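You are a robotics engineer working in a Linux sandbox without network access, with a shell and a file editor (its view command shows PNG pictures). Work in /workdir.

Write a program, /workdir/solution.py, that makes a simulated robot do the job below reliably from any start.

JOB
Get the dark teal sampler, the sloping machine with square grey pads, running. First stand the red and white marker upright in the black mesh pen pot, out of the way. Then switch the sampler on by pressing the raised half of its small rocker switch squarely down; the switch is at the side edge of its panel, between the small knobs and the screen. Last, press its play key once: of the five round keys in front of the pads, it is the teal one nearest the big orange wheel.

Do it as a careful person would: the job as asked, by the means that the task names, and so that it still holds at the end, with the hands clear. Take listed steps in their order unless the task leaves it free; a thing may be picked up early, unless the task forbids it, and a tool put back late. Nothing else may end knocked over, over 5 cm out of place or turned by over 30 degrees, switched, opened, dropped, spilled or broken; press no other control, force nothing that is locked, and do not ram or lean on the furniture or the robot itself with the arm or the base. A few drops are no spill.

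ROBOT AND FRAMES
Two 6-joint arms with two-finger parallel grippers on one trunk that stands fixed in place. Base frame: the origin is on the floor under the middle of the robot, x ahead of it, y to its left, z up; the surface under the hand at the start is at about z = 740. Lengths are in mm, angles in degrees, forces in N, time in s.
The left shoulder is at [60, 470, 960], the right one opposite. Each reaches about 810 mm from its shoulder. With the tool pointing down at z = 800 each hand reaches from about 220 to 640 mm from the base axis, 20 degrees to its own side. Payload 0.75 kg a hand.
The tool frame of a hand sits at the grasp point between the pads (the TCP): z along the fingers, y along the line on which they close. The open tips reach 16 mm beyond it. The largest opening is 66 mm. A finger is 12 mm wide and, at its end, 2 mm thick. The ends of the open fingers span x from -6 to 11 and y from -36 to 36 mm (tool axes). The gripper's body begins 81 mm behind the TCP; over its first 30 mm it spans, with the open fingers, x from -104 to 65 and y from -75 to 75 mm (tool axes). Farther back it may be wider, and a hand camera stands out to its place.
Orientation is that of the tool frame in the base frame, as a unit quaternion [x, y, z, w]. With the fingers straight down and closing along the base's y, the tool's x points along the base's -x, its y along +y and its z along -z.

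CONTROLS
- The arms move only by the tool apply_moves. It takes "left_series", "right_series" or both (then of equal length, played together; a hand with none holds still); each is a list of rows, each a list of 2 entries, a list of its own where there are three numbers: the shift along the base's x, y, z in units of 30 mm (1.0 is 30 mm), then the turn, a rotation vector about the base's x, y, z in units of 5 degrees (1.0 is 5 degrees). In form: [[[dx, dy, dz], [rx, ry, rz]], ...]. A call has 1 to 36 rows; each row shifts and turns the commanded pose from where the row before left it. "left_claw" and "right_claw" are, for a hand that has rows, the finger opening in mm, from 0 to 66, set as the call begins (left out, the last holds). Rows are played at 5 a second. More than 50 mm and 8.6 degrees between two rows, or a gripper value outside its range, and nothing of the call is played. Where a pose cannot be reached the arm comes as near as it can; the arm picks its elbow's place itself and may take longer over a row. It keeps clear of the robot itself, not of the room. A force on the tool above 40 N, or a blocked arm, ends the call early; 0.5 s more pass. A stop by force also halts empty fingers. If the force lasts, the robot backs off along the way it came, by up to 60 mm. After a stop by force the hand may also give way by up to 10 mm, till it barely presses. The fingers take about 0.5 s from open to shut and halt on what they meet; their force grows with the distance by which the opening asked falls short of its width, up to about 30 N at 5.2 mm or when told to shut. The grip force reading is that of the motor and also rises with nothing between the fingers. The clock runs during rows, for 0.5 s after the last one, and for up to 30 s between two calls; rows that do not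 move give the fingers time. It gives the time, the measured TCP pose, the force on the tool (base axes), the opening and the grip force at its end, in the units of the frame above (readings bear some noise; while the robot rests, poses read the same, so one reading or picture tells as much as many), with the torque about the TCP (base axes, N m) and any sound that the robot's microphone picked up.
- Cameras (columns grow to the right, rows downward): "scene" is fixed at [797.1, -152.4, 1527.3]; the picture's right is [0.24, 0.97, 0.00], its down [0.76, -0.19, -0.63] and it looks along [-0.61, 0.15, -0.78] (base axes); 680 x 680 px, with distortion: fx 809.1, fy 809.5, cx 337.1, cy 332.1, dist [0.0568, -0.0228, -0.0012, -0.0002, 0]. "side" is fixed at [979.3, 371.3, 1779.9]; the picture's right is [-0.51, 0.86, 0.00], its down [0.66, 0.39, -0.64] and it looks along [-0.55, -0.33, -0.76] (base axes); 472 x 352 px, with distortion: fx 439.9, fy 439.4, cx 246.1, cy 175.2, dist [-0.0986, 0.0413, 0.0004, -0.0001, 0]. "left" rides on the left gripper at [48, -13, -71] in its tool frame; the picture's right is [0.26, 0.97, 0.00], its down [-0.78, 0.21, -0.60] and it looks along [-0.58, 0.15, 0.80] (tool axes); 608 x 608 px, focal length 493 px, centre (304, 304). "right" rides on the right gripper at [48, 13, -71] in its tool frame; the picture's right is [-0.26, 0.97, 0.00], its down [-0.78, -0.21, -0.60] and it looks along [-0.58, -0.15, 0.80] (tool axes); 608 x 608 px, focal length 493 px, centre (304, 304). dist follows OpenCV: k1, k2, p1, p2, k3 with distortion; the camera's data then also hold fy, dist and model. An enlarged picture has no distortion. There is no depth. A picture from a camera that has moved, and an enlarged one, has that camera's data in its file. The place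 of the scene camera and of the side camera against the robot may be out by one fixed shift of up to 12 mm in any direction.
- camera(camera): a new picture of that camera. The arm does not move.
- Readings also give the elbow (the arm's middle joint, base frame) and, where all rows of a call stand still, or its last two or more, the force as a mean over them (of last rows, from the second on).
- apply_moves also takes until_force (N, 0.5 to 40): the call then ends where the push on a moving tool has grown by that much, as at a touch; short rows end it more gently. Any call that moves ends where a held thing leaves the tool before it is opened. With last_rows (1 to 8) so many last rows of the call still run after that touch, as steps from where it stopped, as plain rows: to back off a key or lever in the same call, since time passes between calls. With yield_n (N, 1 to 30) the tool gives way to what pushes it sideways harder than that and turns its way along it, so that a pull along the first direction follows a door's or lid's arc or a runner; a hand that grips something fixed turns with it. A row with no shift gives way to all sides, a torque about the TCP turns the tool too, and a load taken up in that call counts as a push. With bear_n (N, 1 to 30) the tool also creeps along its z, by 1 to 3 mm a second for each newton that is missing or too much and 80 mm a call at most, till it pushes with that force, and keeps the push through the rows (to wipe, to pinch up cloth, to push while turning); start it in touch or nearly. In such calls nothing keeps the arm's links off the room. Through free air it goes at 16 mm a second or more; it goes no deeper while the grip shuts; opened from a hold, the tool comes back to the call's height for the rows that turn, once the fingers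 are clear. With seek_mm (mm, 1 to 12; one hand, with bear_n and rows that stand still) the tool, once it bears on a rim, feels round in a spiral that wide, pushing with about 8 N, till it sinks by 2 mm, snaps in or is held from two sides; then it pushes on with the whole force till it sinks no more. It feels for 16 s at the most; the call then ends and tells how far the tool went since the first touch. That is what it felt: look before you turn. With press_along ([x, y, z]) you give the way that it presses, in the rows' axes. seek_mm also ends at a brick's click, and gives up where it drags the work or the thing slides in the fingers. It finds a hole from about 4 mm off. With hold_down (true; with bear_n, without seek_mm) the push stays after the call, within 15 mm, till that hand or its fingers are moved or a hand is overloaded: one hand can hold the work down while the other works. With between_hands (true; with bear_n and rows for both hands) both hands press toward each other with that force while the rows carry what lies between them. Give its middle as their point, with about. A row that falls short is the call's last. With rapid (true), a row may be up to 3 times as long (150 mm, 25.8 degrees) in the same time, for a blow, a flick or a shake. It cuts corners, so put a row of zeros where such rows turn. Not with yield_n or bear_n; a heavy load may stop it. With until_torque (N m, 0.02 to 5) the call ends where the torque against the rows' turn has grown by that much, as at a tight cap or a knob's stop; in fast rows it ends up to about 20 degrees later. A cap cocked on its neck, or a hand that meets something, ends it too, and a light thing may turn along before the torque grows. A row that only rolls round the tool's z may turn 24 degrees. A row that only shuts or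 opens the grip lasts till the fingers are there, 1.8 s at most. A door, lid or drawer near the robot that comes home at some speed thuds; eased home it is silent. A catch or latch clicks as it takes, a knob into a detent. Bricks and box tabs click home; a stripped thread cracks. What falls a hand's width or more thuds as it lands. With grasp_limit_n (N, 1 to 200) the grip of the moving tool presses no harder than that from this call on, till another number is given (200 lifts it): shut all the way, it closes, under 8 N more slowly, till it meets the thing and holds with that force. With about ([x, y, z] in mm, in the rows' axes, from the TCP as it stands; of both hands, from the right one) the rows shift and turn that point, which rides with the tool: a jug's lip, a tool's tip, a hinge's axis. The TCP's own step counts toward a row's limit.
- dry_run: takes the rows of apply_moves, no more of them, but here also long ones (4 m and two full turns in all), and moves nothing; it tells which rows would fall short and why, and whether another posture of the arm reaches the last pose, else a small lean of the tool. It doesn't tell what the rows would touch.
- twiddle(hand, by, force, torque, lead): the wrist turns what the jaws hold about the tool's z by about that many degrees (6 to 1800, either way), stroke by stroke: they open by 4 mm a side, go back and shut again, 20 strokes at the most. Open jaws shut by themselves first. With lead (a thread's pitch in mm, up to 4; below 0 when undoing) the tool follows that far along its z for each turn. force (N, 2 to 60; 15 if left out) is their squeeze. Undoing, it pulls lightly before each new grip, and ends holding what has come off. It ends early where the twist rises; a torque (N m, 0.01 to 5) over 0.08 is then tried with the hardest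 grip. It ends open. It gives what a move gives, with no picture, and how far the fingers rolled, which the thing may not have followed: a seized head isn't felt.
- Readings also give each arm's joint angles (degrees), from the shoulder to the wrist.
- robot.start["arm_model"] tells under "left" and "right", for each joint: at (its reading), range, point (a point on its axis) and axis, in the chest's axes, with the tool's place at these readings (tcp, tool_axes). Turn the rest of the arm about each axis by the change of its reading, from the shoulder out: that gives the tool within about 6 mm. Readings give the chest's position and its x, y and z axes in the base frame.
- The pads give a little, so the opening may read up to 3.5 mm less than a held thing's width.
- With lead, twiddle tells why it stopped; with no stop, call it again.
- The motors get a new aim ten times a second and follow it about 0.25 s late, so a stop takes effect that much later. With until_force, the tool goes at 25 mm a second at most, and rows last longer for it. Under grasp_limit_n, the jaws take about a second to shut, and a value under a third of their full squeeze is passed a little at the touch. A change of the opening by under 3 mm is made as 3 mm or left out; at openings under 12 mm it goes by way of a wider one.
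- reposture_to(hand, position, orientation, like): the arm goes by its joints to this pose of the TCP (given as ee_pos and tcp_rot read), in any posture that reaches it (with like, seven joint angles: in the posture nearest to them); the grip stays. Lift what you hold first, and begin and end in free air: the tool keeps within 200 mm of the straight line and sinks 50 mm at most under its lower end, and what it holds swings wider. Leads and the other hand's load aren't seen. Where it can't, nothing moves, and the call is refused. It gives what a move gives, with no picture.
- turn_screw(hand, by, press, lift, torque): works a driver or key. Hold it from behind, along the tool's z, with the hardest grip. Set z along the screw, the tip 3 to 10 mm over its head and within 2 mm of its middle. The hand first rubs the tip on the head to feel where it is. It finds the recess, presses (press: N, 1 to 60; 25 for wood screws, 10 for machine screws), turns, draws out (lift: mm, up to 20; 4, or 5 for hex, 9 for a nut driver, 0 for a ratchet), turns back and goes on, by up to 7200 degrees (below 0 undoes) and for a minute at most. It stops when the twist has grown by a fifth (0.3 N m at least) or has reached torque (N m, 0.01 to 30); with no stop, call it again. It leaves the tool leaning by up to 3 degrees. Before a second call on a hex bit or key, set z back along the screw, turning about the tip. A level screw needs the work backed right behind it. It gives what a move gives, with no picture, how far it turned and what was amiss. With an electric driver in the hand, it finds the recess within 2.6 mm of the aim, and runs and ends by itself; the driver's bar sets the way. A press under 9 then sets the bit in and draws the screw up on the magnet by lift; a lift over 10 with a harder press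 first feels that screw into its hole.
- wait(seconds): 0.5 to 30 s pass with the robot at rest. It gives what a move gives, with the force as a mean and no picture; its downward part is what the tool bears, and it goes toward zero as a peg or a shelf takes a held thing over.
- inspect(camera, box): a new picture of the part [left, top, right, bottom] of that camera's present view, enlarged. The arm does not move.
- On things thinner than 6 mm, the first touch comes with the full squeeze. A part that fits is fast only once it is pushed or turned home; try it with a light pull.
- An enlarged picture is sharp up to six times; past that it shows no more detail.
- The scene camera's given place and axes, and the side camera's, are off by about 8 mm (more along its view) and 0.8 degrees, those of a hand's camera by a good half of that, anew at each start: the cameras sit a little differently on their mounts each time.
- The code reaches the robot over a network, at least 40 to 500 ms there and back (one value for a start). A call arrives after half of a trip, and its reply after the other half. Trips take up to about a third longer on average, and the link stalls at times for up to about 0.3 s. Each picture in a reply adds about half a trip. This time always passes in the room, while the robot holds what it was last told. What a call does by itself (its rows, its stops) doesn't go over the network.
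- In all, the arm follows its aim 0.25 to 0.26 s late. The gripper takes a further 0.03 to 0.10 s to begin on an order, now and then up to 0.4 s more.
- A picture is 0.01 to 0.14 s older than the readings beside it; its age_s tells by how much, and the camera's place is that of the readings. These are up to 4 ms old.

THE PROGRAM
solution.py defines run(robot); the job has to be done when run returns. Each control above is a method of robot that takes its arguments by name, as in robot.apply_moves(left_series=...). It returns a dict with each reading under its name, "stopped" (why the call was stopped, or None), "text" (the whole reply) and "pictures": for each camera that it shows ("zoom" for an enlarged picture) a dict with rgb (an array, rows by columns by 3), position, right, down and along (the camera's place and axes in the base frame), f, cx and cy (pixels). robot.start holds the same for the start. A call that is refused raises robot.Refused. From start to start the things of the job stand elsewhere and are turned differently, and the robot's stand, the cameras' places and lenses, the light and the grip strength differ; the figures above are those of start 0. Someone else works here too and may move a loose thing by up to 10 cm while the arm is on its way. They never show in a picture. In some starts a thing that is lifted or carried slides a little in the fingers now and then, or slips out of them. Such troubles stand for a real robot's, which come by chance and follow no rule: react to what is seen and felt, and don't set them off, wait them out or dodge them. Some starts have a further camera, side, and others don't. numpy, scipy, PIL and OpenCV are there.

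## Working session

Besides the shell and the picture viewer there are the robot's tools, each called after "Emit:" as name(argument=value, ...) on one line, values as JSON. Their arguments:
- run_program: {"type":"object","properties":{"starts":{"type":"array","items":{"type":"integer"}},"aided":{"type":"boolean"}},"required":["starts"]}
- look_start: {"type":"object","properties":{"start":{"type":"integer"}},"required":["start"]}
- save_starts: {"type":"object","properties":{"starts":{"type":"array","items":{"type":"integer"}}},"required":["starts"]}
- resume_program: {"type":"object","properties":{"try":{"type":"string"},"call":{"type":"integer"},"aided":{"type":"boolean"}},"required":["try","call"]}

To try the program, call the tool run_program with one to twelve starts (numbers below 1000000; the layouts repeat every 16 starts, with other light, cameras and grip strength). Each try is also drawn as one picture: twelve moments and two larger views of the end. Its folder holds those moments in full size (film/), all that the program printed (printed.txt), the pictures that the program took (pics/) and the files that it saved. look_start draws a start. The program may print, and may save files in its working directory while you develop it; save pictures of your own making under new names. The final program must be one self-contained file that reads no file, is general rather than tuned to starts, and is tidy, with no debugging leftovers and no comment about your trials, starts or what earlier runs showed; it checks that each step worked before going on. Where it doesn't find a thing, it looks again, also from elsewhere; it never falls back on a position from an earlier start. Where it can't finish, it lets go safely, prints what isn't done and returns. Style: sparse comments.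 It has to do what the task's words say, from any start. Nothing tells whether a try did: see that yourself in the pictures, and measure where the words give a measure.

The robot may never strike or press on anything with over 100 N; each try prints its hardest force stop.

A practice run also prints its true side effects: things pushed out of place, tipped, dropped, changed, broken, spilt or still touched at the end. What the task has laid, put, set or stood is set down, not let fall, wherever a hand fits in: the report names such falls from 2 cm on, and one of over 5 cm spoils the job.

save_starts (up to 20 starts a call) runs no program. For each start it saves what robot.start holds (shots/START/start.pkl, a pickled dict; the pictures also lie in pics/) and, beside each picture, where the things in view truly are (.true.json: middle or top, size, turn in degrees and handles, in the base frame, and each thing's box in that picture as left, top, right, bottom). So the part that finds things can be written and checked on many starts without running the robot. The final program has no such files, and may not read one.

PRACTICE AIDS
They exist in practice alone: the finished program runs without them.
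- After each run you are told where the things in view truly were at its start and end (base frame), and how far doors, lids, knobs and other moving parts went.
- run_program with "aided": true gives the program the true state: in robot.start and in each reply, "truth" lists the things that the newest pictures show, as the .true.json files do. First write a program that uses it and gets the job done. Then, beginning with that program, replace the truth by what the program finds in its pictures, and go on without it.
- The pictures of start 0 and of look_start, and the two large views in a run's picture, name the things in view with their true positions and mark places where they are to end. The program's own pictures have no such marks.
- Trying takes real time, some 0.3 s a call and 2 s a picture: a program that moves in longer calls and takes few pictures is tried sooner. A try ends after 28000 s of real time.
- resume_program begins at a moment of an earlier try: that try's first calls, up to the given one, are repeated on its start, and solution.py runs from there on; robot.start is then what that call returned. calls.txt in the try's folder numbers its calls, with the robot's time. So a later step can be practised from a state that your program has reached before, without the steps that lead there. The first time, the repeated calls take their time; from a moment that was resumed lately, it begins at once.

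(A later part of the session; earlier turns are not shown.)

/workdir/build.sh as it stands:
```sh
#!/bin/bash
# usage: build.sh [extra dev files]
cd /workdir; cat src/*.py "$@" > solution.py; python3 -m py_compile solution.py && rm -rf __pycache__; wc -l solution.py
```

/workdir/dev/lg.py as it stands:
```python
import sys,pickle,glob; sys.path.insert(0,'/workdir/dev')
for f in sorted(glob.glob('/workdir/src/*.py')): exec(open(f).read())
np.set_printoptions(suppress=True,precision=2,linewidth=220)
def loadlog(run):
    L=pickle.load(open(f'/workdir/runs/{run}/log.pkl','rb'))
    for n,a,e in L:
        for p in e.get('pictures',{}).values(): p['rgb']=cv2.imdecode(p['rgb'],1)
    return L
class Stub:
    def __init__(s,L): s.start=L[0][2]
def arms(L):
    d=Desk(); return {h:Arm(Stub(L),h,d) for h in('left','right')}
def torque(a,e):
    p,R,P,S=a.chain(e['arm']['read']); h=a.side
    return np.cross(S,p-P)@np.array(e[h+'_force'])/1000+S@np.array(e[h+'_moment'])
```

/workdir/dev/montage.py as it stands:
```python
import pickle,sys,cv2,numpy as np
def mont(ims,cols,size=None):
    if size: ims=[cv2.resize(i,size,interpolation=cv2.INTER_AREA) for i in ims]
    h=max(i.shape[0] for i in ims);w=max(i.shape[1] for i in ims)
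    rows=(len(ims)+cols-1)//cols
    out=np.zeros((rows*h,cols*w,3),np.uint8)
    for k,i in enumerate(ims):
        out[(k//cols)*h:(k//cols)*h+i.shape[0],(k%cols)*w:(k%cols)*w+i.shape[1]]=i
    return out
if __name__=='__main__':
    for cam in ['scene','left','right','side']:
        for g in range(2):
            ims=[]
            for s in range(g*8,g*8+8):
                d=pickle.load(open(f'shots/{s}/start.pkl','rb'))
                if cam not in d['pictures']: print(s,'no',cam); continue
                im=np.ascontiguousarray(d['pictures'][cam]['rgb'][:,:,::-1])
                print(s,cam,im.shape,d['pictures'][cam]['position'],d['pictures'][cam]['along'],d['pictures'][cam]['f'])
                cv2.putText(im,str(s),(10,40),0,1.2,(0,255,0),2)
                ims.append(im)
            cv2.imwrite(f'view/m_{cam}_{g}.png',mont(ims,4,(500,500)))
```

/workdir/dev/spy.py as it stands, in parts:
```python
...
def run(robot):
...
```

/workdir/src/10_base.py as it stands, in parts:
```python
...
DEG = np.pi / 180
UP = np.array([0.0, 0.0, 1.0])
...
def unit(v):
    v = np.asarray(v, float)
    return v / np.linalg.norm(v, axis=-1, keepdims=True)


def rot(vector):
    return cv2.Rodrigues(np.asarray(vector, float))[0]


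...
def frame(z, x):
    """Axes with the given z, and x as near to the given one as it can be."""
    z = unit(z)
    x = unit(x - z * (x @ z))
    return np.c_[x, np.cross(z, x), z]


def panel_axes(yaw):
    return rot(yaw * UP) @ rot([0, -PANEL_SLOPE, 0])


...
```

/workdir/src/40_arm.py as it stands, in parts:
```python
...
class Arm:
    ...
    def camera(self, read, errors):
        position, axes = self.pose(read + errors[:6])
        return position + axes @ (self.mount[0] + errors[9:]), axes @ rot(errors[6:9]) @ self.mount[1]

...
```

View /workdir/runs/010_start0/film.png

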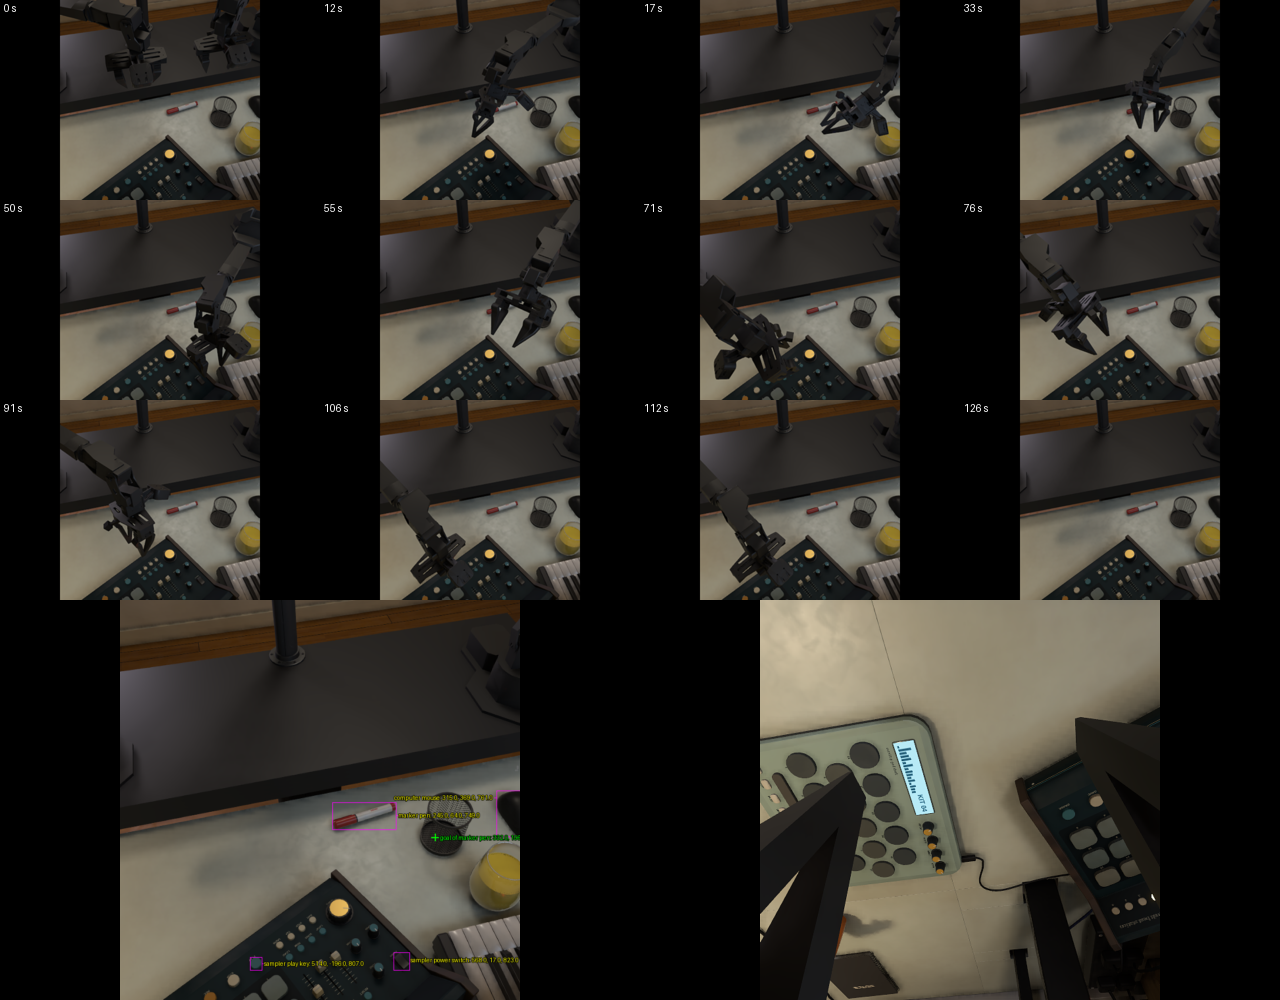

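```bash
cd /workdir && cat > /tmp/a.py <<'E'
exec(open('/workdir/dev/lg.py').read())
from montage import mont
for run,ks in(('010_start0',(40,41,42)),('010_start9',(39,40,41))):
    L=loadlog(run)
    for k in ks:
        n,a,e=L[k]; print('----',k,n); print(np.array(a['right_series']).reshape(-1,6)*[30,30,30,5,5,5]); print('\n'.join(l for l in e['text'].split('\n') if not l.startswith(('left','chest'))))
    ims=[np.ascontiguousarray(p['rgb'][:,:,::-1]) for n,a,e in L[1:] if n=='camera' for p in e['pictures'].values()]
    cv2.imwrite(f'/workdir/view/a{run[-1]}.png',mont([ims[i] for i in (6,-3,-2,-1)],2))
E
python3 /tmp/a.py
```

```text
---- 40 apply_moves
[[  4.53   2.9  -12.11   0.25  -0.48   0.09]
 [  0.     0.     0.     0.     0.     0.  ]]
clock: 109.0
right_ee_pos: [514.3, -196.3, 832.0]
right_tcp_rot: [-0.281, 0.959, 0.007, 0.045]
right_force: [-5.7, -4.3, 3.3]
right_moment: [-0.1, 0.32, 0.02]
right_opening: 0.0
right_grip_force: 22.8
right_joint angles: [31.3, 39.8, 0.0, 74.0, -0.6, 60.9, -1.2]
right_elbow: [262.9, -347.2, 1151.8]
right joints allow a turn about the tool's z of: [170.0, -170.0]
---- 41 apply_moves
[[ 0.51  0.79 -7.4   0.02  0.05  0.05]
 [ 0.19 -0.08 -7.56 -0.06  0.09 -0.01]
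 [ 0.    0.    0.    0.    0.    0.  ]
 [ 0.    0.    0.    0.    0.    0.  ]
 [ 1.67  1.28 21.41  0.64 -1.05  0.02]
 [ 0.93  0.83 21.42  0.64 -1.05  0.02]
 [-2.57 -1.05 17.8   0.    0.01  0.03]
 [ 0.    0.    0.    0.    0.    0.  ]]
clock: 110.5
right_ee_pos: [516.5, -194.8, 823.8]
right_tcp_rot: [-0.279, 0.959, 0.008, 0.049]
right_force: [0.6, 0.0, 0.8]
right_moment: [0.08, -0.02, -0.02]
right_opening: 0.0
right_grip_force: 0.5
right_joint angles: [31.3, 40.8, 0.0, 74.0, -0.7, 59.6, -0.9]
right_elbow: [265.9, -344.8, 1148.0]
right joints allow a turn about the tool's z of: [170.0, -170.0]
heard: click, click, click, click
stops so far: 1, the hardest at 40 N
stopped in row 4 (right hand): the force on the tool passed its limit at 40 N (the readings are from after the stop); the commanded pose is now the measured one
---- 42 apply_moves
[[ 3.04  2.47 36.98  1.29 -2.13 -0.08]
 [-2.25 -0.79 12.53 -0.05  0.12  0.17]
 [-2.25 -0.8  12.53 -0.05  0.12  0.13]
 [-2.26 -0.8  12.53 -0.04  0.12  0.09]
 [ 0.    0.    0.    0.    0.    0.  ]]
clock: 112.3
right_ee_pos: [511.2, -196.6, 881.2]
right_tcp_rot: [-0.281, 0.958, 0.01, 0.05]
right_force: [-0.9, -0.8, -8.0]
right_moment: [0.08, -0.36, 0.03]
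right_opening: 0.0
right_grip_force: 0.0
right_joint angles: [31.4, 35.2, 0.0, 72.5, -0.4, 66.6, -1.2]
right_elbow: [249.0, -355.0, 1171.0]
right joints allow a turn about the tool's z of: [170.0, -170.0]
heard: click, click, click
stops so far: 1, the hardest at 40 N
---- 39 apply_moves
[[ -1.54  -0.13 -16.36  -0.37   0.43   0.22]
 [  0.     0.     0.     0.     0.     0.  ]]
clock: 119.2
right_ee_pos: [563.2, -142.8, 830.4]
right_tcp_rot: [-0.283, 0.957, -0.003, 0.061]
right_force: [1.9, 0.9, 5.2]
right_moment: [-0.06, 0.34, -0.02]
right_opening: 0.0
right_grip_force: 18.2
right_joint angles: [33.9, 55.8, 0.0, 43.9, -2.5, 73.8, 1.4]
right_elbow: [294.1, -313.0, 1078.9]
right joints allow a turn about the tool's z of: [170.0, -170.0]
---- 40 apply_moves
[[ 4.76  3.34 -0.16  0.72 -0.91  0.12]
 [ 0.38  0.04 -7.59 -0.06  0.09  0.01]
 [ 0.    0.    0.    0.    0.    0.  ]
 [ 0.    0.    0.    0.    0.    0.  ]
 [ 1.57  1.35 26.11  0.83 -1.24 -0.02]
 [ 0.63  0.72 26.09  0.83 -1.23 -0.02]
 [-2.69 -1.47 17.74 -0.    0.01 -0.05]
 [ 0.    0.    0.    0.    0.    0.  ]]
clock: 120.9
right_ee_pos: [565.8, -141.1, 823.7]
right_tcp_rot: [-0.281, 0.958, 0.003, 0.059]
right_force: [-19.9, -12.8, 0.9]
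right_moment: [0.23, -0.47, 0.0]
right_opening: 0.0
right_grip_force: 0.1
right_joint angles: [33.6, 57.3, 0.0, 42.3, -1.7, 73.9, 1.3]
right_elbow: [296.9, -312.0, 1072.1]
right joints allow a turn about the tool's z of: [170.0, -170.0]
heard: click, click, click, click
stops so far: 1, the hardest at 40 N
stopped in row 4 (right hand): the force on the tool passed its limit at 40 N (the readings are from after the stop); the commanded pose is now the measured one
---- 41 apply_moves
[[ 1.19  0.74 23.74  0.79 -0.84 -0.15]
 [ 0.4   0.22 23.72  0.79 -0.84 -0.14]
 [-1.96 -1.06 13.01 -0.09 -0.16  0.04]
 [-0.51 -0.09 15.98  0.19 -0.58  0.04]
 [-2.31 -1.29 12.52 -0.14 -0.09  0.04]
 [ 0.    0.    0.    0.    0.    0.  ]]
clock: 123.6
right_ee_pos: [562.6, -143.6, 891.5]
right_tcp_rot: [-0.279, 0.958, 0.005, 0.064]
right_force: [0.2, -0.8, -8.6]
right_moment: [0.28, -0.22, 0.06]
right_opening: 0.0
right_grip_force: 0.1
right_joint angles: [33.5, 52.6, 0.0, 38.4, -1.7, 81.8, 1.2]
right_elbow: [289.1, -318.1, 1095.0]
right joints allow a turn about the tool's z of: [170.0, -170.0]
heard: click, click, click, click
stops so far: 1, the hardest at 40 N
```

View /workdir/view/a0.png

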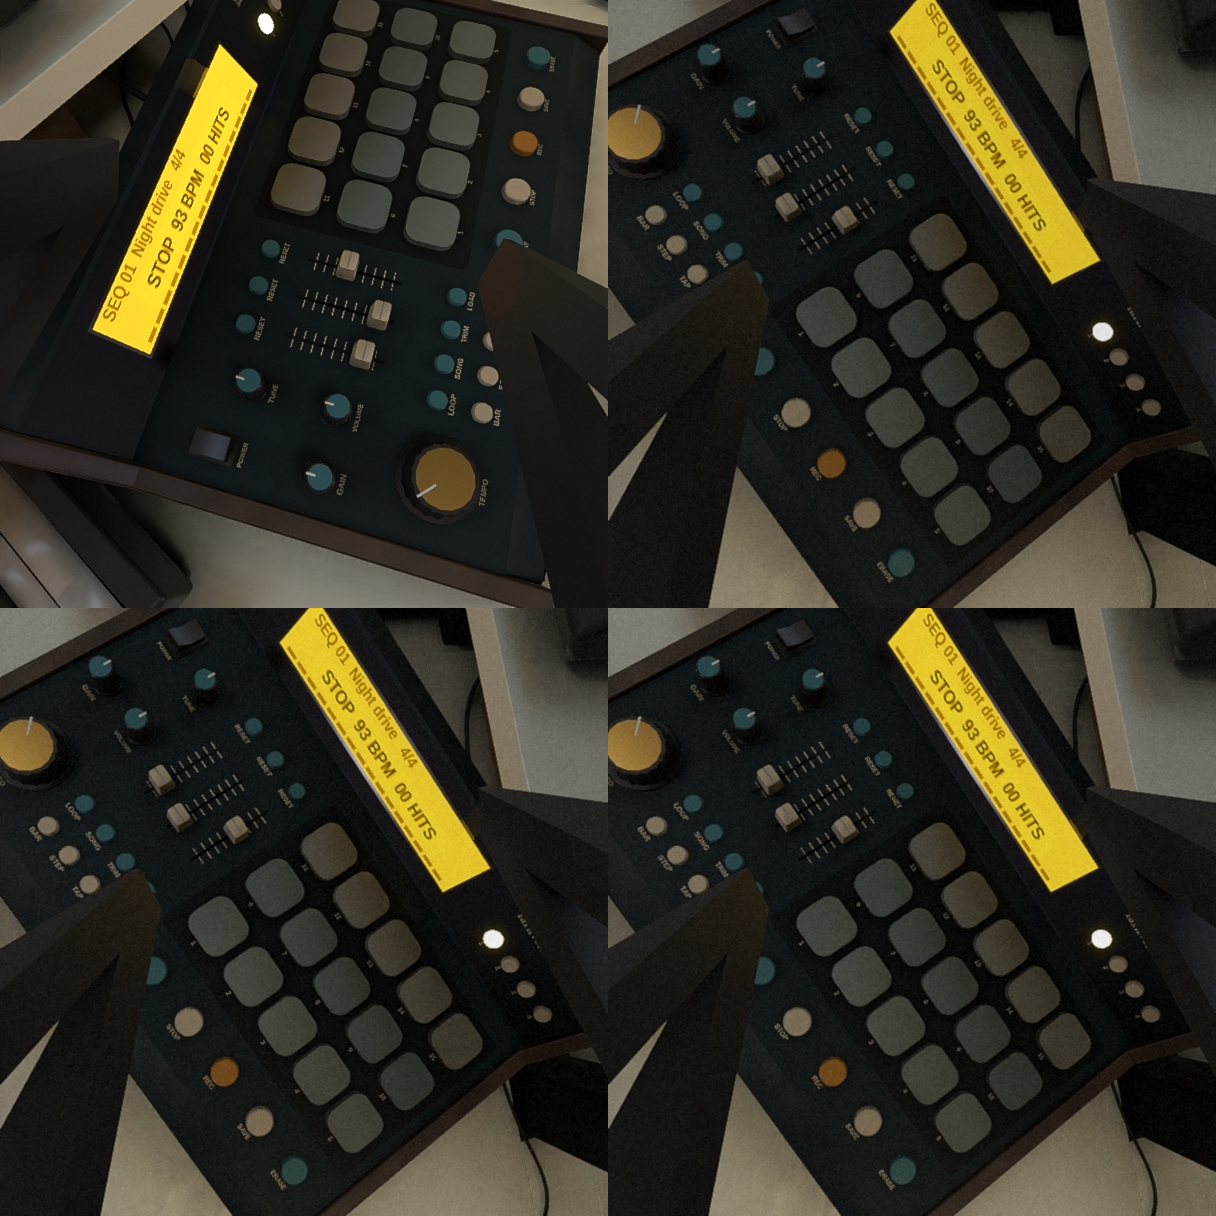

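```bash
cd /workdir && sed -n 38,44p runs/010_start0/calls.txt | cut -c1-200; cat > dev/e2.py <<'E'


def run(robot):
    n = panel_axes(25 * DEG)[:, 2]
    def show(tag, d):
        t = [x for x in d.get('truth', []) if x['name'] == 'sampler play key']
        print(tag, d['clock'], d['right_ee_pos'], d['right_force'], d['right_grip_force'], [l for l in d['text'].split('\n') if l.startswith(('heard', 'stopped'))], t and t[0].get('now'))
    for k in range(14):
        d = robot.apply_moves(right_series=[[(-n * (5 if k == 0 else 1) / 30).tolist(), [0, 0, 0]]])
        show(5 + k, d)
        if k > 1:
            c = robot.camera(camera='scene'); t = [x for x in c.get('truth', []) if x['name'] == 'sampler play key']; print('    ', t and t[0].get('now'), [l for l in c['text'].split('\n') if l.startswith('heard')])
        if d['stopped']: break
    d = robot.apply_moves(right_series=[[(n * 45 / 30).tolist(), [0, 0, 0]]] * 2); show('up', d)
    robot.camera(camera='right')
E
./build.sh dev/e2.py
```

```text
38 106.5 s apply_moves
39 107.9 s apply_moves
40 109.0 s apply_moves
41 110.5 s apply_moves
42 112.3 s apply_moves
43 113.3 s reposture_to
44 117.7 s apply_moves
812 solution.py
```

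Emit:
resume_program(try="010_start0", call=40, aided=true)

```text
start 0: the program ran to its end; ended at 129 s after 28 calls; force stops 0; side effects: none; picture: runs/011_start0/film.png
truly, at the start (base frame, mm): marker pen middle [245.0, 64.0, 749.0], turned -83.0 degrees; pen pot top [332.0, 196.0, 744.0], turned 130.0 degrees; sampler power switch middle [568.0, 17.0, 822.0], turned to -12.0 degrees (shut -12.0, open 12.0); sampler play key middle [514.0, -196.0, 807.0], slid to -0.0 (shut 0.0, open 2.0); sampler tempo wheel middle [464.0, -50.0, 814.0], turned to 90.0 degrees (shut 0.0, open 270.0); pen pot middle [332.0, 196.0, 789.0], turned 130.0 degrees; sampler bar key middle [466.0, -96.0, 806.0], slid to -0.0 (shut 0.0, open 2.0); sampler step key middle [475.0, -116.0, 806.0], slid to -0.0 (shut 0.0, open 2.0); sampler tap key middle [485.0, -135.0, 806.0], slid to -0.0 (shut 0.0, open 2.0); sampler loop key middle [490.0, -85.0, 808.0], slid to -0.0 (shut 0.0, open 2.0); sampler song key middle [499.0, -105.0, 808.0], slid to -0.0 (shut 0.0, open 2.0); sampler undo key middle [494.0, -155.0, 806.0], slid to -0.0 (shut 0.0, open 2.0); sampler trim key middle [508.0, -125.0, 808.0], slid to -0.0 (shut 0.0, open 2.0); sampler load key middle [517.0, -144.0, 808.0], slid to -0.0 (shut 0.0, open 2.0); sampler record gain knob middle [513.0, -8.0, 823.0], turned to 135.0 degrees (shut 0.0, open 270.0); sampler volume knob middle [529.0, -42.0, 823.0], turned to 135.0 degrees (shut 0.0, open 270.0)
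truly, at the end (base frame, mm): marker pen middle [245.0, 64.0, 749.0], turned -83.0 degrees; pen pot top [332.0, 196.0, 744.0], turned 130.0 degrees; sampler power switch middle [569.0, 17.0, 823.0], turned to 12.0 degrees (shut -12.0, open 12.0); sampler play key middle [514.0, -196.0, 807.0], slid to -0.0 (shut 0.0, open 2.0); sampler stop key middle [531.0, -232.0, 807.0], slid to -0.0 (shut 0.0, open 2.0); sampler undo key middle [494.0, -155.0, 806.0], slid to -0.0 (shut 0.0, open 2.0); sampler pad one middle [559.0, -175.0, 812.0], slid to -0.0 (shut 0.0, open 2.0); sampler load key middle [517.0, -144.0, 808.0], slid to -0.0 (shut 0.0, open 2.0); sampler pad two middle [576.0, -211.0, 812.0], slid to -0.0 (shut 0.0, open 2.0); sampler tap key middle [485.0, -135.0, 806.0], slid to -0.0 (shut 0.0, open 2.0); sampler trim key middle [508.0, -125.0, 808.0], slid to -0.0 (shut 0.0, open 2.0); sampler record key middle [548.0, -268.0, 807.0], slid to -0.0 (shut 0.0, open 2.0); sampler step key middle [475.0, -115.0, 806.0], slid to -0.0 (shut 0.0, open 2.0); sampler pad three middle [593.0, -247.0, 812.0], slid to -0.0 (shut 0.0, open 2.0); sampler song key middle [499.0, -105.0, 808.0], slid to -0.0 (shut 0.0, open 2.0); sampler pad six middle [599.0, -156.0, 817.0], slid to -0.0 (shut 0.0, open 2.0)
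truly, parts that move: sampler power switch turns from -12 (shut) to 12 (open) degrees: -12 at the start, -12 to 12 on the way, 12 at the end; sampler play key slides from 0 (shut) to 2 (open) mm: -0 at the start, -0 to 2 on the way, -0 at the end; sampler tempo wheel turns from 0 (shut) to 270 (open) degrees: 90 at the start, 90 to 90 on the way, 90 at the end; sampler bar key slides from 0 (shut) to 2 (open) mm: -0 at the start, -0 to -0 on the way, -0 at the end; sampler step key slides from 0 (shut) to 2 (open) mm: -0 at the start, -0 to -0 on the way, -0 at the end; sampler tap key slides from 0 (shut) to 2 (open) mm: -0 at the start, -0 to -0 on the way, -0 at the end; sampler loop key slides from 0 (shut) to 2 (open) mm: -0 at the start, -0 to -0 on the way, -0 at the end; sampler song key slides from 0 (shut) to 2 (open) mm: -0 at the start, -0 to -0 on the way, -0 at the end
5 110.0 [514.8, -196.1, 826.5] [-7.6, -5.8, 3.9] 22.7 [] -0.0
6 111.0 [514.6, -196.0, 825.1] [-12.6, -8.1, 3.0] 23.0 [] 0.0
7 111.9 [515.0, -195.8, 824.8] [-9.7, -6.2, 3.4] 22.2 [] 0.3
     0.3 []
8 113.4 [515.6, -195.5, 824.4] [-6.2, -4.0, 5.2] 22.7 [] 0.8
     0.9 []
9 114.7 [515.6, -195.4, 823.8] [-10.1, -6.9, 4.9] 22.7 ['heard: click'] 1.4
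     1.5 []
10 116.0 [515.7, -195.3, 823.4] [-9.8, -6.3, 3.9] 22.8 [] 2.0
     2.0 []
11 117.5 [515.8, -195.3, 823.3] [-9.8, -6.0, 7.0] 22.2 [] 2.0
     2.0 []
12 118.8 [515.9, -195.3, 823.3] [-9.1, -5.6, 8.9] 23.3 [] 2.0
     2.0 []
13 120.1 [515.9, -195.3, 823.2] [-8.8, -5.6, 10.4] 22.3 [] 2.0
     2.0 []
14 121.5 [516.0, -195.3, 823.2] [-8.6, -5.0, 12.0] 23.2 [] 2.0
     2.0 []
15 122.9 [516.0, -195.3, 823.2] [-7.6, -5.1, 14.7] 22.4 [] 2.0
     2.0 []
16 124.3 [516.1, -195.3, 823.1] [-8.5, -5.3, 14.8] 22.3 [] 2.0
     2.0 []
17 125.6 [516.1, -195.2, 823.1] [-7.9, -5.1, 16.2] 22.8 [] 2.0
     2.0 []
18 126.9 [516.2, -195.2, 823.1] [-9.0, -5.9, 17.3] 23.0 [] 2.0
     2.0 []
up 128.5 [507.3, -200.4, 880.6] [-2.5, -2.2, -7.9] 22.5 ['heard: click'] -0.0
```

```bash
cd /workdir && ls runs/011_start0/pics | tail -4; cp $(ls runs/011_start0/pics/*right.png | tail -1) view/a.png
```

```text
083_scene.json
083_scene.png
085_right.json
085_right.png
```

View /workdir/view/a.png

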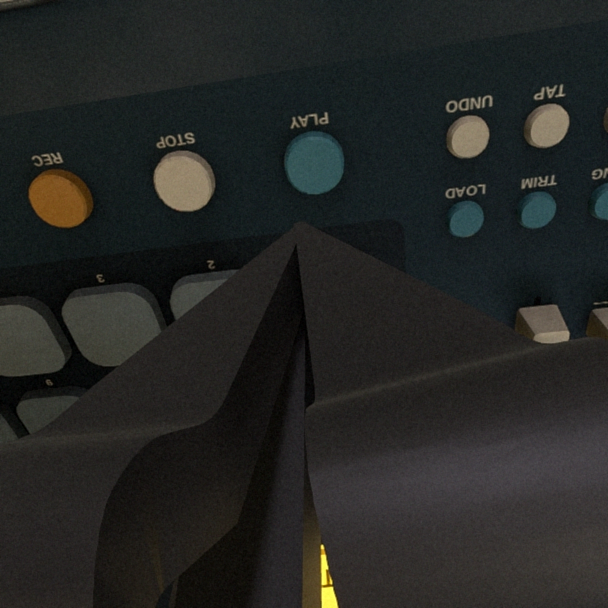

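View /workdir/runs/011_start0/film.png

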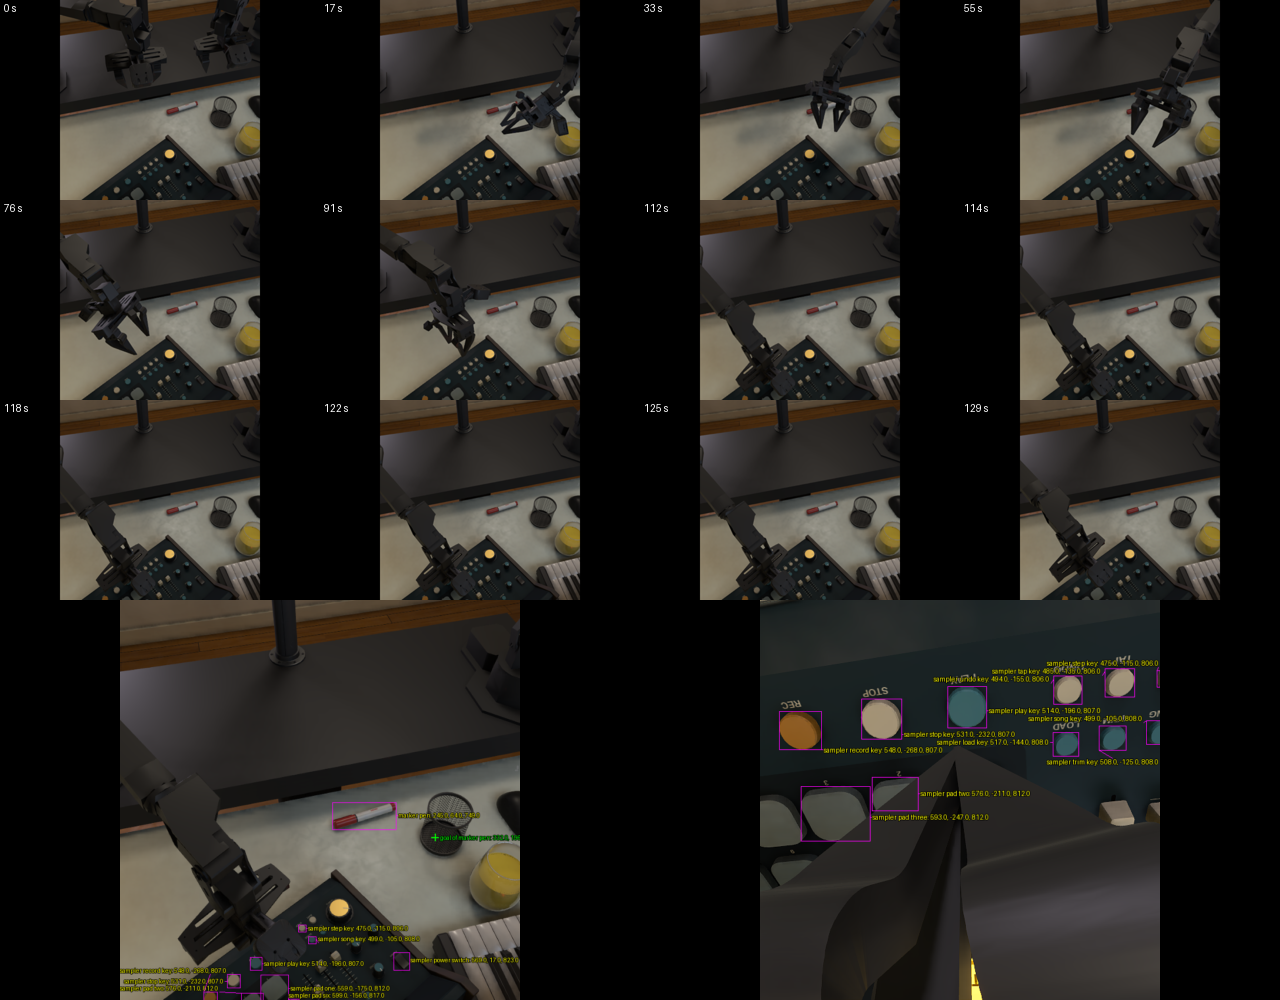

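```bash
cd /workdir && grep -l click runs/*/printed.txt runs/*/notes.txt; grep -B3 -A3 heard runs/008_start0/printed.txt runs/008_start0/notes.txt 2>/dev/null | cut -c1-220 | head -60
cat > dev/e2.py <<'E'


def run(robot):
    n = panel_axes(25 * DEG)[:, 2]
    Z = [0, 0, 0]
    def go(tag, steps, **k):
        d = robot.apply_moves(right_series=[[(n * s / 30).tolist(), Z] for s in steps], **k)
        print(tag, d['clock'], d['right_ee_pos'], d['right_force'], d['right_grip_force'], [l[:60] for l in d['text'].split('\n') if l.startswith(('heard', 'stopped'))])
        return d
    def shot():
        go('up', [40, 40, 40], right_claw=66)
        robot.camera(camera='right'); robot.wait(seconds=0.7); robot.camera(camera='right')
        go('down', [-40, -40, -40, -40], right_claw=0)
    go('near', [-4])
    go('press', [-1] * 10)
    go('lift', [4] * 10 + [14])
    shot()
    go('near', [-4])
    go('press', [-10])
    go('lift', [27, 27])
    shot()
    go('near', [-4])
    go('press', [-10, 0, 0, 27, 27])
    shot()
E
./build.sh dev/e2.py
```

```text
runs/008_start0/printed.txt
runs/010_start0/printed.txt
runs/010_start9/printed.txt
runs/011_start0/printed.txt
runs/009_start7/notes.txt
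runs/010_start0/notes.txt
runs/010_start9/notes.txt
runs/008_start0/printed.txt-#72 t=143 tip in panel [-139.6 -170.7    8.3] []
runs/008_start0/printed.txt-#73 t=144 line r [ 515.  -191.8  824.1] miss [ 0.6 -0.5  2.2] [ 0.  -0.3  0.1] F [5.0, 2.5, 5.1] op 0.0 
runs/008_start0/printed.txt-#73 t=144 tip in panel [-139.4 -170.7    6.6] []
runs/008_start0/printed.txt:#74 t=145 reply ['heard: click, click, click, click']
runs/008_start0/printed.txt-#74 t=145 line r [ 515.1 -191.7  822.1] miss [-0.2 -0.9  2.2] [-0.2 -0.1  0.1] F [-13.1, -8.4, 3.7] op 0.0 
runs/008_start0/printed.txt-#74 t=145 tip in panel [-140.3 -170.8    4.7] []
runs/008_start0/printed.txt-#75 t=146 line r [ 515.3 -191.6  820.1] miss [-0.2 -0.9  3.8] [ 0.1 -0.  -0. ] F [-11.6, -7.6, 5.7] op 0.0 
821 solution.py
```

Emit:
resume_program(try="010_start0", call=40)

```text
start 0: the program ran to its end; ended at 137 s after 23 calls; force stops 0; side effects: none; picture: runs/012_start0/film.png
truly, at the start (base frame, mm): marker pen middle [245.0, 64.0, 749.0], turned -83.0 degrees; pen pot top [332.0, 196.0, 744.0], turned 130.0 degrees; sampler power switch middle [568.0, 17.0, 822.0], turned to -12.0 degrees (shut -12.0, open 12.0); sampler play key middle [514.0, -196.0, 807.0], slid to -0.0 (shut 0.0, open 2.0); sampler tempo wheel middle [464.0, -50.0, 814.0], turned to 90.0 degrees (shut 0.0, open 270.0); pen pot middle [332.0, 196.0, 789.0], turned 130.0 degrees; sampler bar key middle [466.0, -96.0, 806.0], slid to -0.0 (shut 0.0, open 2.0); sampler step key middle [475.0, -116.0, 806.0], slid to -0.0 (shut 0.0, open 2.0); sampler tap key middle [485.0, -135.0, 806.0], slid to -0.0 (shut 0.0, open 2.0); sampler loop key middle [490.0, -85.0, 808.0], slid to -0.0 (shut 0.0, open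 2.0); sampler song key middle [499.0, -105.0, 808.0], slid to -0.0 (shut 0.0, open 2.0); sampler undo key middle [494.0, -155.0, 806.0], slid to -0.0 (shut 0.0, open 2.0); sampler trim key middle [508.0, -125.0, 808.0], slid to -0.0 (shut 0.0, open 2.0); sampler load key middle [517.0, -144.0, 808.0], slid to -0.0 (shut 0.0, open 2.0); sampler record gain knob middle [513.0, -8.0, 823.0], turned to 135.0 degrees (shut 0.0, open 270.0); sampler volume knob middle [529.0, -42.0, 823.0], turned to 135.0 degrees (shut 0.0, open 270.0)
truly, at the end (base frame, mm): marker pen middle [245.0, 64.0, 749.0], turned -83.0 degrees; pen pot top [332.0, 196.0, 744.0], turned 130.0 degrees; sampler power switch middle [568.0, 17.0, 823.0], turned to 12.0 degrees (shut -12.0, open 12.0); sampler play key middle [514.0, -196.0, 807.0], slid to -0.0 (shut 0.0, open 2.0); sampler stop key middle [531.0, -232.0, 807.0], slid to -0.0 (shut 0.0, open 2.0); sampler pad one middle [559.0, -175.0, 812.0], slid to -0.0 (shut 0.0, open 2.0); sampler undo key middle [494.0, -155.0, 806.0], slid to -0.0 (shut 0.0, open 2.0); sampler load key middle [517.0, -144.0, 808.0], slid to -0.0 (shut 0.0, open 2.0); sampler pad two middle [576.0, -211.0, 812.0], slid to -0.0 (shut 0.0, open 2.0); sampler tap key middle [485.0, -135.0, 806.0], slid to -0.0 (shut 0.0, open 2.0); sampler trim key middle [508.0, -125.0, 808.0], slid to -0.0 (shut 0.0, open 2.0); sampler record key middle [548.0, -268.0, 807.0], slid to -0.0 (shut 0.0, open 2.0); sampler step key middle [475.0, -116.0, 806.0], slid to -0.0 (shut 0.0, open 2.0); sampler pad six middle [599.0, -156.0, 817.0], slid to -0.0 (shut 0.0, open 2.0); sampler song key middle [499.0, -105.0, 808.0], slid to -0.0 (shut 0.0, open 2.0); sampler pad three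 middle [593.0, -247.0, 812.0], slid to -0.0 (shut 0.0, open 2.0)
truly, parts that move: sampler power switch turns from -12 (shut) to 12 (open) degrees: -12 at the start, -12 to 12 on the way, 12 at the end; sampler play key slides from 0 (shut) to 2 (open) mm: -0 at the start, -0 to 2 on the way, -0 at the end; sampler tempo wheel turns from 0 (shut) to 270 (open) degrees: 90 at the start, 90 to 90 on the way, 90 at the end; sampler bar key slides from 0 (shut) to 2 (open) mm: -0 at the start, -0 to -0 on the way, -0 at the end; sampler step key slides from 0 (shut) to 2 (open) mm: -0 at the start, -0 to -0 on the way, -0 at the end; sampler tap key slides from 0 (shut) to 2 (open) mm: -0 at the start, -0 to -0 on the way, -0 at the end; sampler loop key slides from 0 (shut) to 2 (open) mm: -0 at the start, -0 to -0 on the way, -0 at the end; sampler song key slides from 0 (shut) to 2 (open) mm: -0 at the start, -0 to -0 on the way, -0 at the end
near 110.0 [514.5, -196.2, 827.2] [-8.6, -6.4, 3.7] 22.7 []
press 112.8 [515.4, -195.7, 823.0] [-11.4, -7.3, 11.2] 23.0 ['heard: click']
lift 115.8 [507.5, -200.3, 847.8] [-1.4, -1.4, -8.2] 22.4 ['heard: click, click, click, click']
up 117.2 [503.0, -201.9, 967.7] [-1.2, 0.6, -7.5] 0.0 []
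down 121.0 [516.3, -195.2, 834.5] [3.3, 3.2, 5.2] 21.7 []
near 122.0 [516.5, -195.3, 829.8] [0.9, 1.0, 5.3] 21.8 []
press 122.9 [517.4, -194.8, 823.2] [-2.0, -1.5, 8.9] 21.6 ['heard: click, click']
lift 124.1 [507.7, -200.4, 848.3] [-2.2, -1.7, -7.9] 21.7 ['heard: click']
up 125.5 [502.7, -202.9, 968.1] [-1.8, -1.3, -7.4] 0.0 []
down 129.2 [516.7, -194.2, 835.5] [3.8, 2.8, 4.3] 23.1 []
near 130.2 [516.8, -194.0, 830.0] [0.4, 0.7, 6.1] 23.6 []
press 132.0 [507.1, -200.1, 848.8] [-1.8, -2.1, -7.8] 23.4 ['heard: click, click, click, click']
up 133.4 [502.4, -202.9, 969.7] [0.2, 0.2, -8.6] 0.1 []
down 137.2 [516.6, -193.8, 835.3] [4.4, 2.3, 4.6] 23.2 []
```

```bash
cd /workdir && cat > dev/pics.py <<'E'
import sys,glob,cv2; sys.path.insert(0,'/workdir/dev')
from montage import mont
run,pat,cols,size=sys.argv[1],sys.argv[2],int(sys.argv[3]),int(sys.argv[4])
F=sorted(glob.glob(f'/workdir/runs/{run}/pics/*{pat}.png'))
if len(sys.argv)>5: F=eval('F['+sys.argv[5]+']') if ':' in sys.argv[5] else [F[int(i)] for i in sys.argv[5].split(',')]
ims=[]
for f in F:
    im=cv2.resize(cv2.imread(f),(size,size),interpolation=cv2.INTER_AREA); cv2.putText(im,f.split('/')[-1][:-4],(5,18),0,0.55,(0,255,0),1); ims.append(im)
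cv2.imwrite('/workdir/view/a.png',mont(ims,cols)); print(len(ims))
E
python3 dev/pics.py 012_start0 right 3 420 -6:
```

```text
6
```

View /workdir/view/a.png

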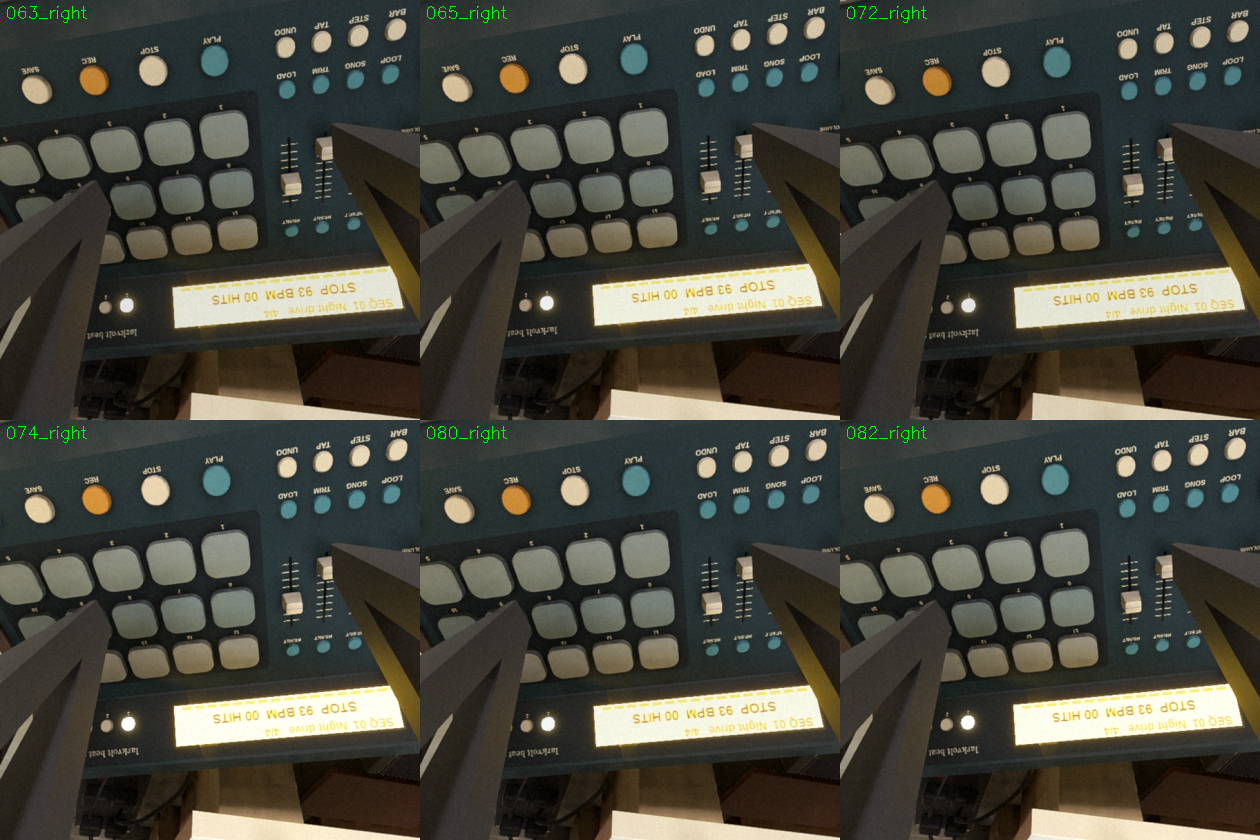

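```bash
cd /workdir && cat > dev/e2.py <<'E'


def run(robot):
    n = panel_axes(25 * DEG)[:, 2]
    Z = [0, 0, 0]
    def go(tag, steps, quiet=False, **k):
        d = robot.apply_moves(right_series=[[(n * s / 30).tolist(), Z] for s in steps], **k)
        h = [l[:60] for l in d['text'].split('\n') if l.startswith(('heard', 'stopped'))]
        if h or not quiet: print(tag, d['clock'], d['right_ee_pos'], d['right_force'], h)
        return d
    def shot():
        go('up', [40, 40, 40], True, right_claw=66)
        robot.camera(camera='right')
        go('down', [-40, -40, -40, -40], True, right_claw=0)
    for k in range(3):
        go('near', [-4])
        for i in range(25):
            if 'heard' in go('press', [-1], True)['text']: break
        go('press', [-1] * 4)
        go('lift', [48, 0])
        go('lift', [10 + i - 8])
        shot()
E
./build.sh dev/e2.py
```

```text
819 solution.py
```

Emit:
resume_program(try="010_start0", call=40)

```text
start 0: the program ran to its end; ended at 154 s after 42 calls; force stops 0; side effects: none; picture: runs/013_start0/film.png
truly, at the start (base frame, mm): marker pen middle [245.0, 64.0, 749.0], turned -83.0 degrees; pen pot top [332.0, 196.0, 744.0], turned 130.0 degrees; sampler power switch middle [568.0, 17.0, 822.0], turned to -12.0 degrees (shut -12.0, open 12.0); sampler play key middle [514.0, -196.0, 807.0], slid to -0.0 (shut 0.0, open 2.0); sampler tempo wheel middle [464.0, -50.0, 814.0], turned to 90.0 degrees (shut 0.0, open 270.0); pen pot middle [332.0, 196.0, 789.0], turned 130.0 degrees; sampler bar key middle [466.0, -96.0, 806.0], slid to -0.0 (shut 0.0, open 2.0); sampler step key middle [475.0, -116.0, 806.0], slid to -0.0 (shut 0.0, open 2.0); sampler tap key middle [485.0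, -135.0, 806.0], slid to -0.0 (shut 0.0, open 2.0); sampler loop key middle [490.0, -85.0, 808.0], slid to -0.0 (shut 0.0, open 2.0); sampler song key middle [499.0, -105.0, 808.0], slid to -0.0 (shut 0.0, open 2.0); sampler undo key middle [494.0, -155.0, 806.0], slid to -0.0 (shut 0.0, open 2.0); sampler trim key middle [508.0, -125.0, 808.0], slid to -0.0 (shut 0.0, open 2.0); sampler load key middle [517.0, -144.0, 808.0], slid to -0.0 (shut 0.0, open 2.0); sampler record gain knob middle [513.0, -8.0, 823.0], turned to 135.0 degrees (shut 0.0, open 270.0); sampler volume knob middle [529.0, -42.0, 823.0], turned to 135.0 degrees (shut 0.0, open 270.0)
truly, at the end (base frame, mm): marker pen middle [245.0, 64.0, 749.0], turned -83.0 degrees; pen pot top [332.0, 196.0, 744.0], turned 130.0 degrees; sampler power switch middle [569.0, 17.0, 823.0], turned to 12.0 degrees (shut -12.0, open 12.0); sampler play key middle [514.0, -196.0, 807.0], slid to -0.0 (shut 0.0, open 2.0); sampler stop key middle [531.0, -232.0, 807.0], slid to -0.0 (shut 0.0, open 2.0); sampler pad one middle [559.0, -175.0, 812.0], slid to -0.0 (shut 0.0, open 2.0); sampler undo key middle [494.0, -155.0, 806.0], slid to -0.0 (shut 0.0, open 2.0); sampler load key middle [517.0, -144.0, 808.0], slid to -0.0 (shut 0.0, open 2.0); sampler pad two middle [576.0, -211.0, 812.0], slid to -0.0 (shut 0.0, open 2.0); sampler tap key middle [485.0, -135.0, 806.0], slid to -0.0 (shut 0.0, open 2.0); sampler trim key middle [508.0, -125.0, 808.0], slid to -0.0 (shut 0.0, open 2.0); sampler record key middle [548.0, -268.0, 807.0], slid to -0.0 (shut 0.0, open 2.0); sampler pad six middle [599.0, -156.0, 817.0], slid to -0.0 (shut 0.0, open 2.0); sampler step key middle [475.0, -116.0, 806.0], slid to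 -0.0 (shut 0.0, open 2.0); sampler song key middle [499.0, -105.0, 808.0], slid to -0.0 (shut 0.0, open 2.0); sampler pad three middle [593.0, -247.0, 812.0], slid to -0.0 (shut 0.0, open 2.0)
truly, parts that move: sampler power switch turns from -12 (shut) to 12 (open) degrees: -12 at the start, -12 to 12 on the way, 12 at the end; sampler play key slides from 0 (shut) to 2 (open) mm: -0 at the start, -0 to 2 on the way, -0 at the end; sampler tempo wheel turns from 0 (shut) to 270 (open) degrees: 90 at the start, 90 to 90 on the way, 90 at the end; sampler bar key slides from 0 (shut) to 2 (open) mm: -0 at the start, -0 to -0 on the way, -0 at the end; sampler step key slides from 0 (shut) to 2 (open) mm: -0 at the start, -0 to -0 on the way, -0 at the end; sampler tap key slides from 0 (shut) to 2 (open) mm: -0 at the start, -0 to -0 on the way, -0 at the end; sampler loop key slides from 0 (shut) to 2 (open) mm: -0 at the start, -0 to -0 on the way, -0 at the end; sampler song key slides from 0 (shut) to 2 (open) mm: -0 at the start, -0 to -0 on the way, -0 at the end
near 110.0 [514.5, -196.2, 827.2] [-8.6, -6.4, 3.7] []
press 114.8 [515.5, -195.5, 824.1] [-8.9, -3.8, 4.4] ['heard: click']
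press 116.3 [515.9, -195.4, 823.1] [-8.5, -5.0, 11.2] []
lift 117.5 [507.9, -200.1, 843.8] [-0.2, -0.1, -8.4] ['heard: click']
lift 118.5 [507.5, -200.2, 848.6] [-0.9, -0.4, -8.7] []
near 123.0 [516.4, -194.2, 830.2] [1.0, 1.1, 4.8] []
press 129.8 [516.7, -194.5, 824.2] [0.1, 0.5, 5.9] ['heard: click']
press 131.3 [517.0, -194.3, 823.2] [-1.2, 0.0, 10.4] []
lift 132.5 [507.5, -200.3, 842.8] [-1.8, -0.8, -7.3] ['heard: click']
lift 133.4 [507.0, -200.6, 850.1] [-1.9, -1.9, -9.1] []
near 137.8 [516.8, -194.4, 830.9] [0.6, 1.2, 4.5] []
press 146.4 [517.3, -194.5, 824.0] [-1.6, -0.2, 6.1] ['heard: click']
press 148.0 [517.5, -194.5, 823.6] [-1.5, -1.0, 11.9] []
lift 149.2 [508.4, -200.1, 841.6] [-2.5, -1.9, -8.5] ['heard: click, click']
lift 150.2 [507.7, -200.4, 850.6] [-2.6, -1.1, -8.1] []
```

```bash
cd /workdir && python3 dev/pics.py 013_start0 right 3 420 -3:
```

```text
3
```

View /workdir/view/a.png

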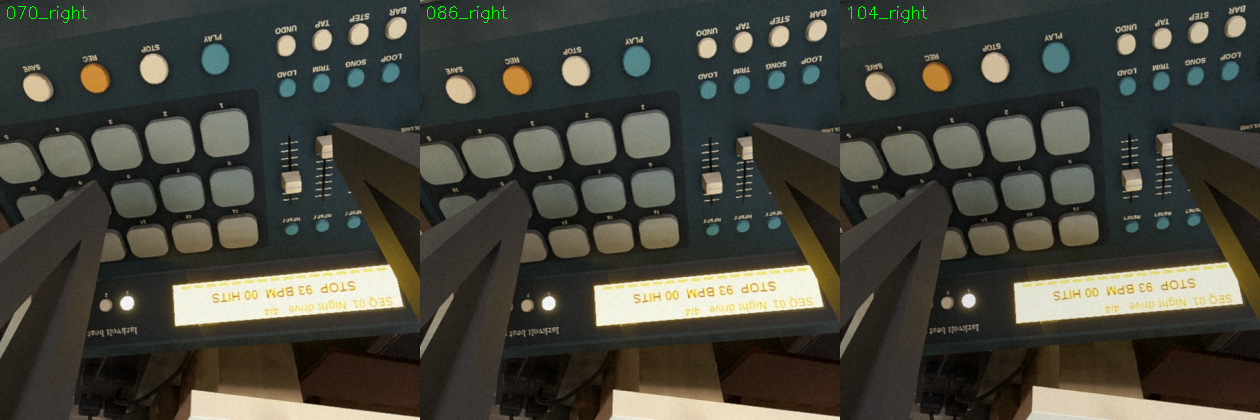

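```bash
cd /workdir && python3 - <<'E'
exec(open('/workdir/dev/lg.py').read())
L=loadlog('010_start0'); e=L[21][2]; print(e['left_ee_pos'],e['left_tcp_rot'],e['left_joint angles'])
E
cat > dev/e2.py <<'E'


def run(robot):
    n = panel_axes(25 * DEG)[:, 2]
    Z = [0, 0, 0]
    def go(tag, steps, quiet=False, **k):
        d = robot.apply_moves(right_series=[[(n * s / 30).tolist(), Z] for s in steps], **k)
        h = [l[:60] for l in d['text'].split('\n') if l.startswith(('heard', 'stopped'))]
        if h or not quiet: print(tag, d['clock'], d['right_ee_pos'], d['right_force'], h)
        return d
    out = unit([0.75, -0.66, 0]); A = rot(np.cross(out, UP) * 20 * DEG) @ frame(-UP, -out)
    A = frame(rot(np.cross(out, UP) * 20 * DEG) @ -UP, -out) @ rot(160 * DEG * UP)
    robot.reposture_to(hand='left', position=[490, 60, 1020], orientation=Rotation.from_matrix(A).as_quat().tolist())
    def shot():
        robot.camera(camera='left')
    shot()
    for k in range(2):
        for i in range(35):
            if 'heard' in go('press', [-4 if i == 0 else -1], True)['text']: break
        shot()
        go('press', [-1] * 4)
        shot()
        go('lift', [48, 0])
        shot()
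        go('down', [-36])
    go('lift', [48, 0])
    robot.wait(seconds=10); shot()
    robot.wait(seconds=30); shot()
E
./build.sh dev/e2.py
```

```text
[523.2, -25.4, 1031.4] [0.748, -0.455, 0.466, 0.128] [47.0, 32.7, 0.0, 65.5, -0.5, 23.9, 164.7]
825 solution.py
```

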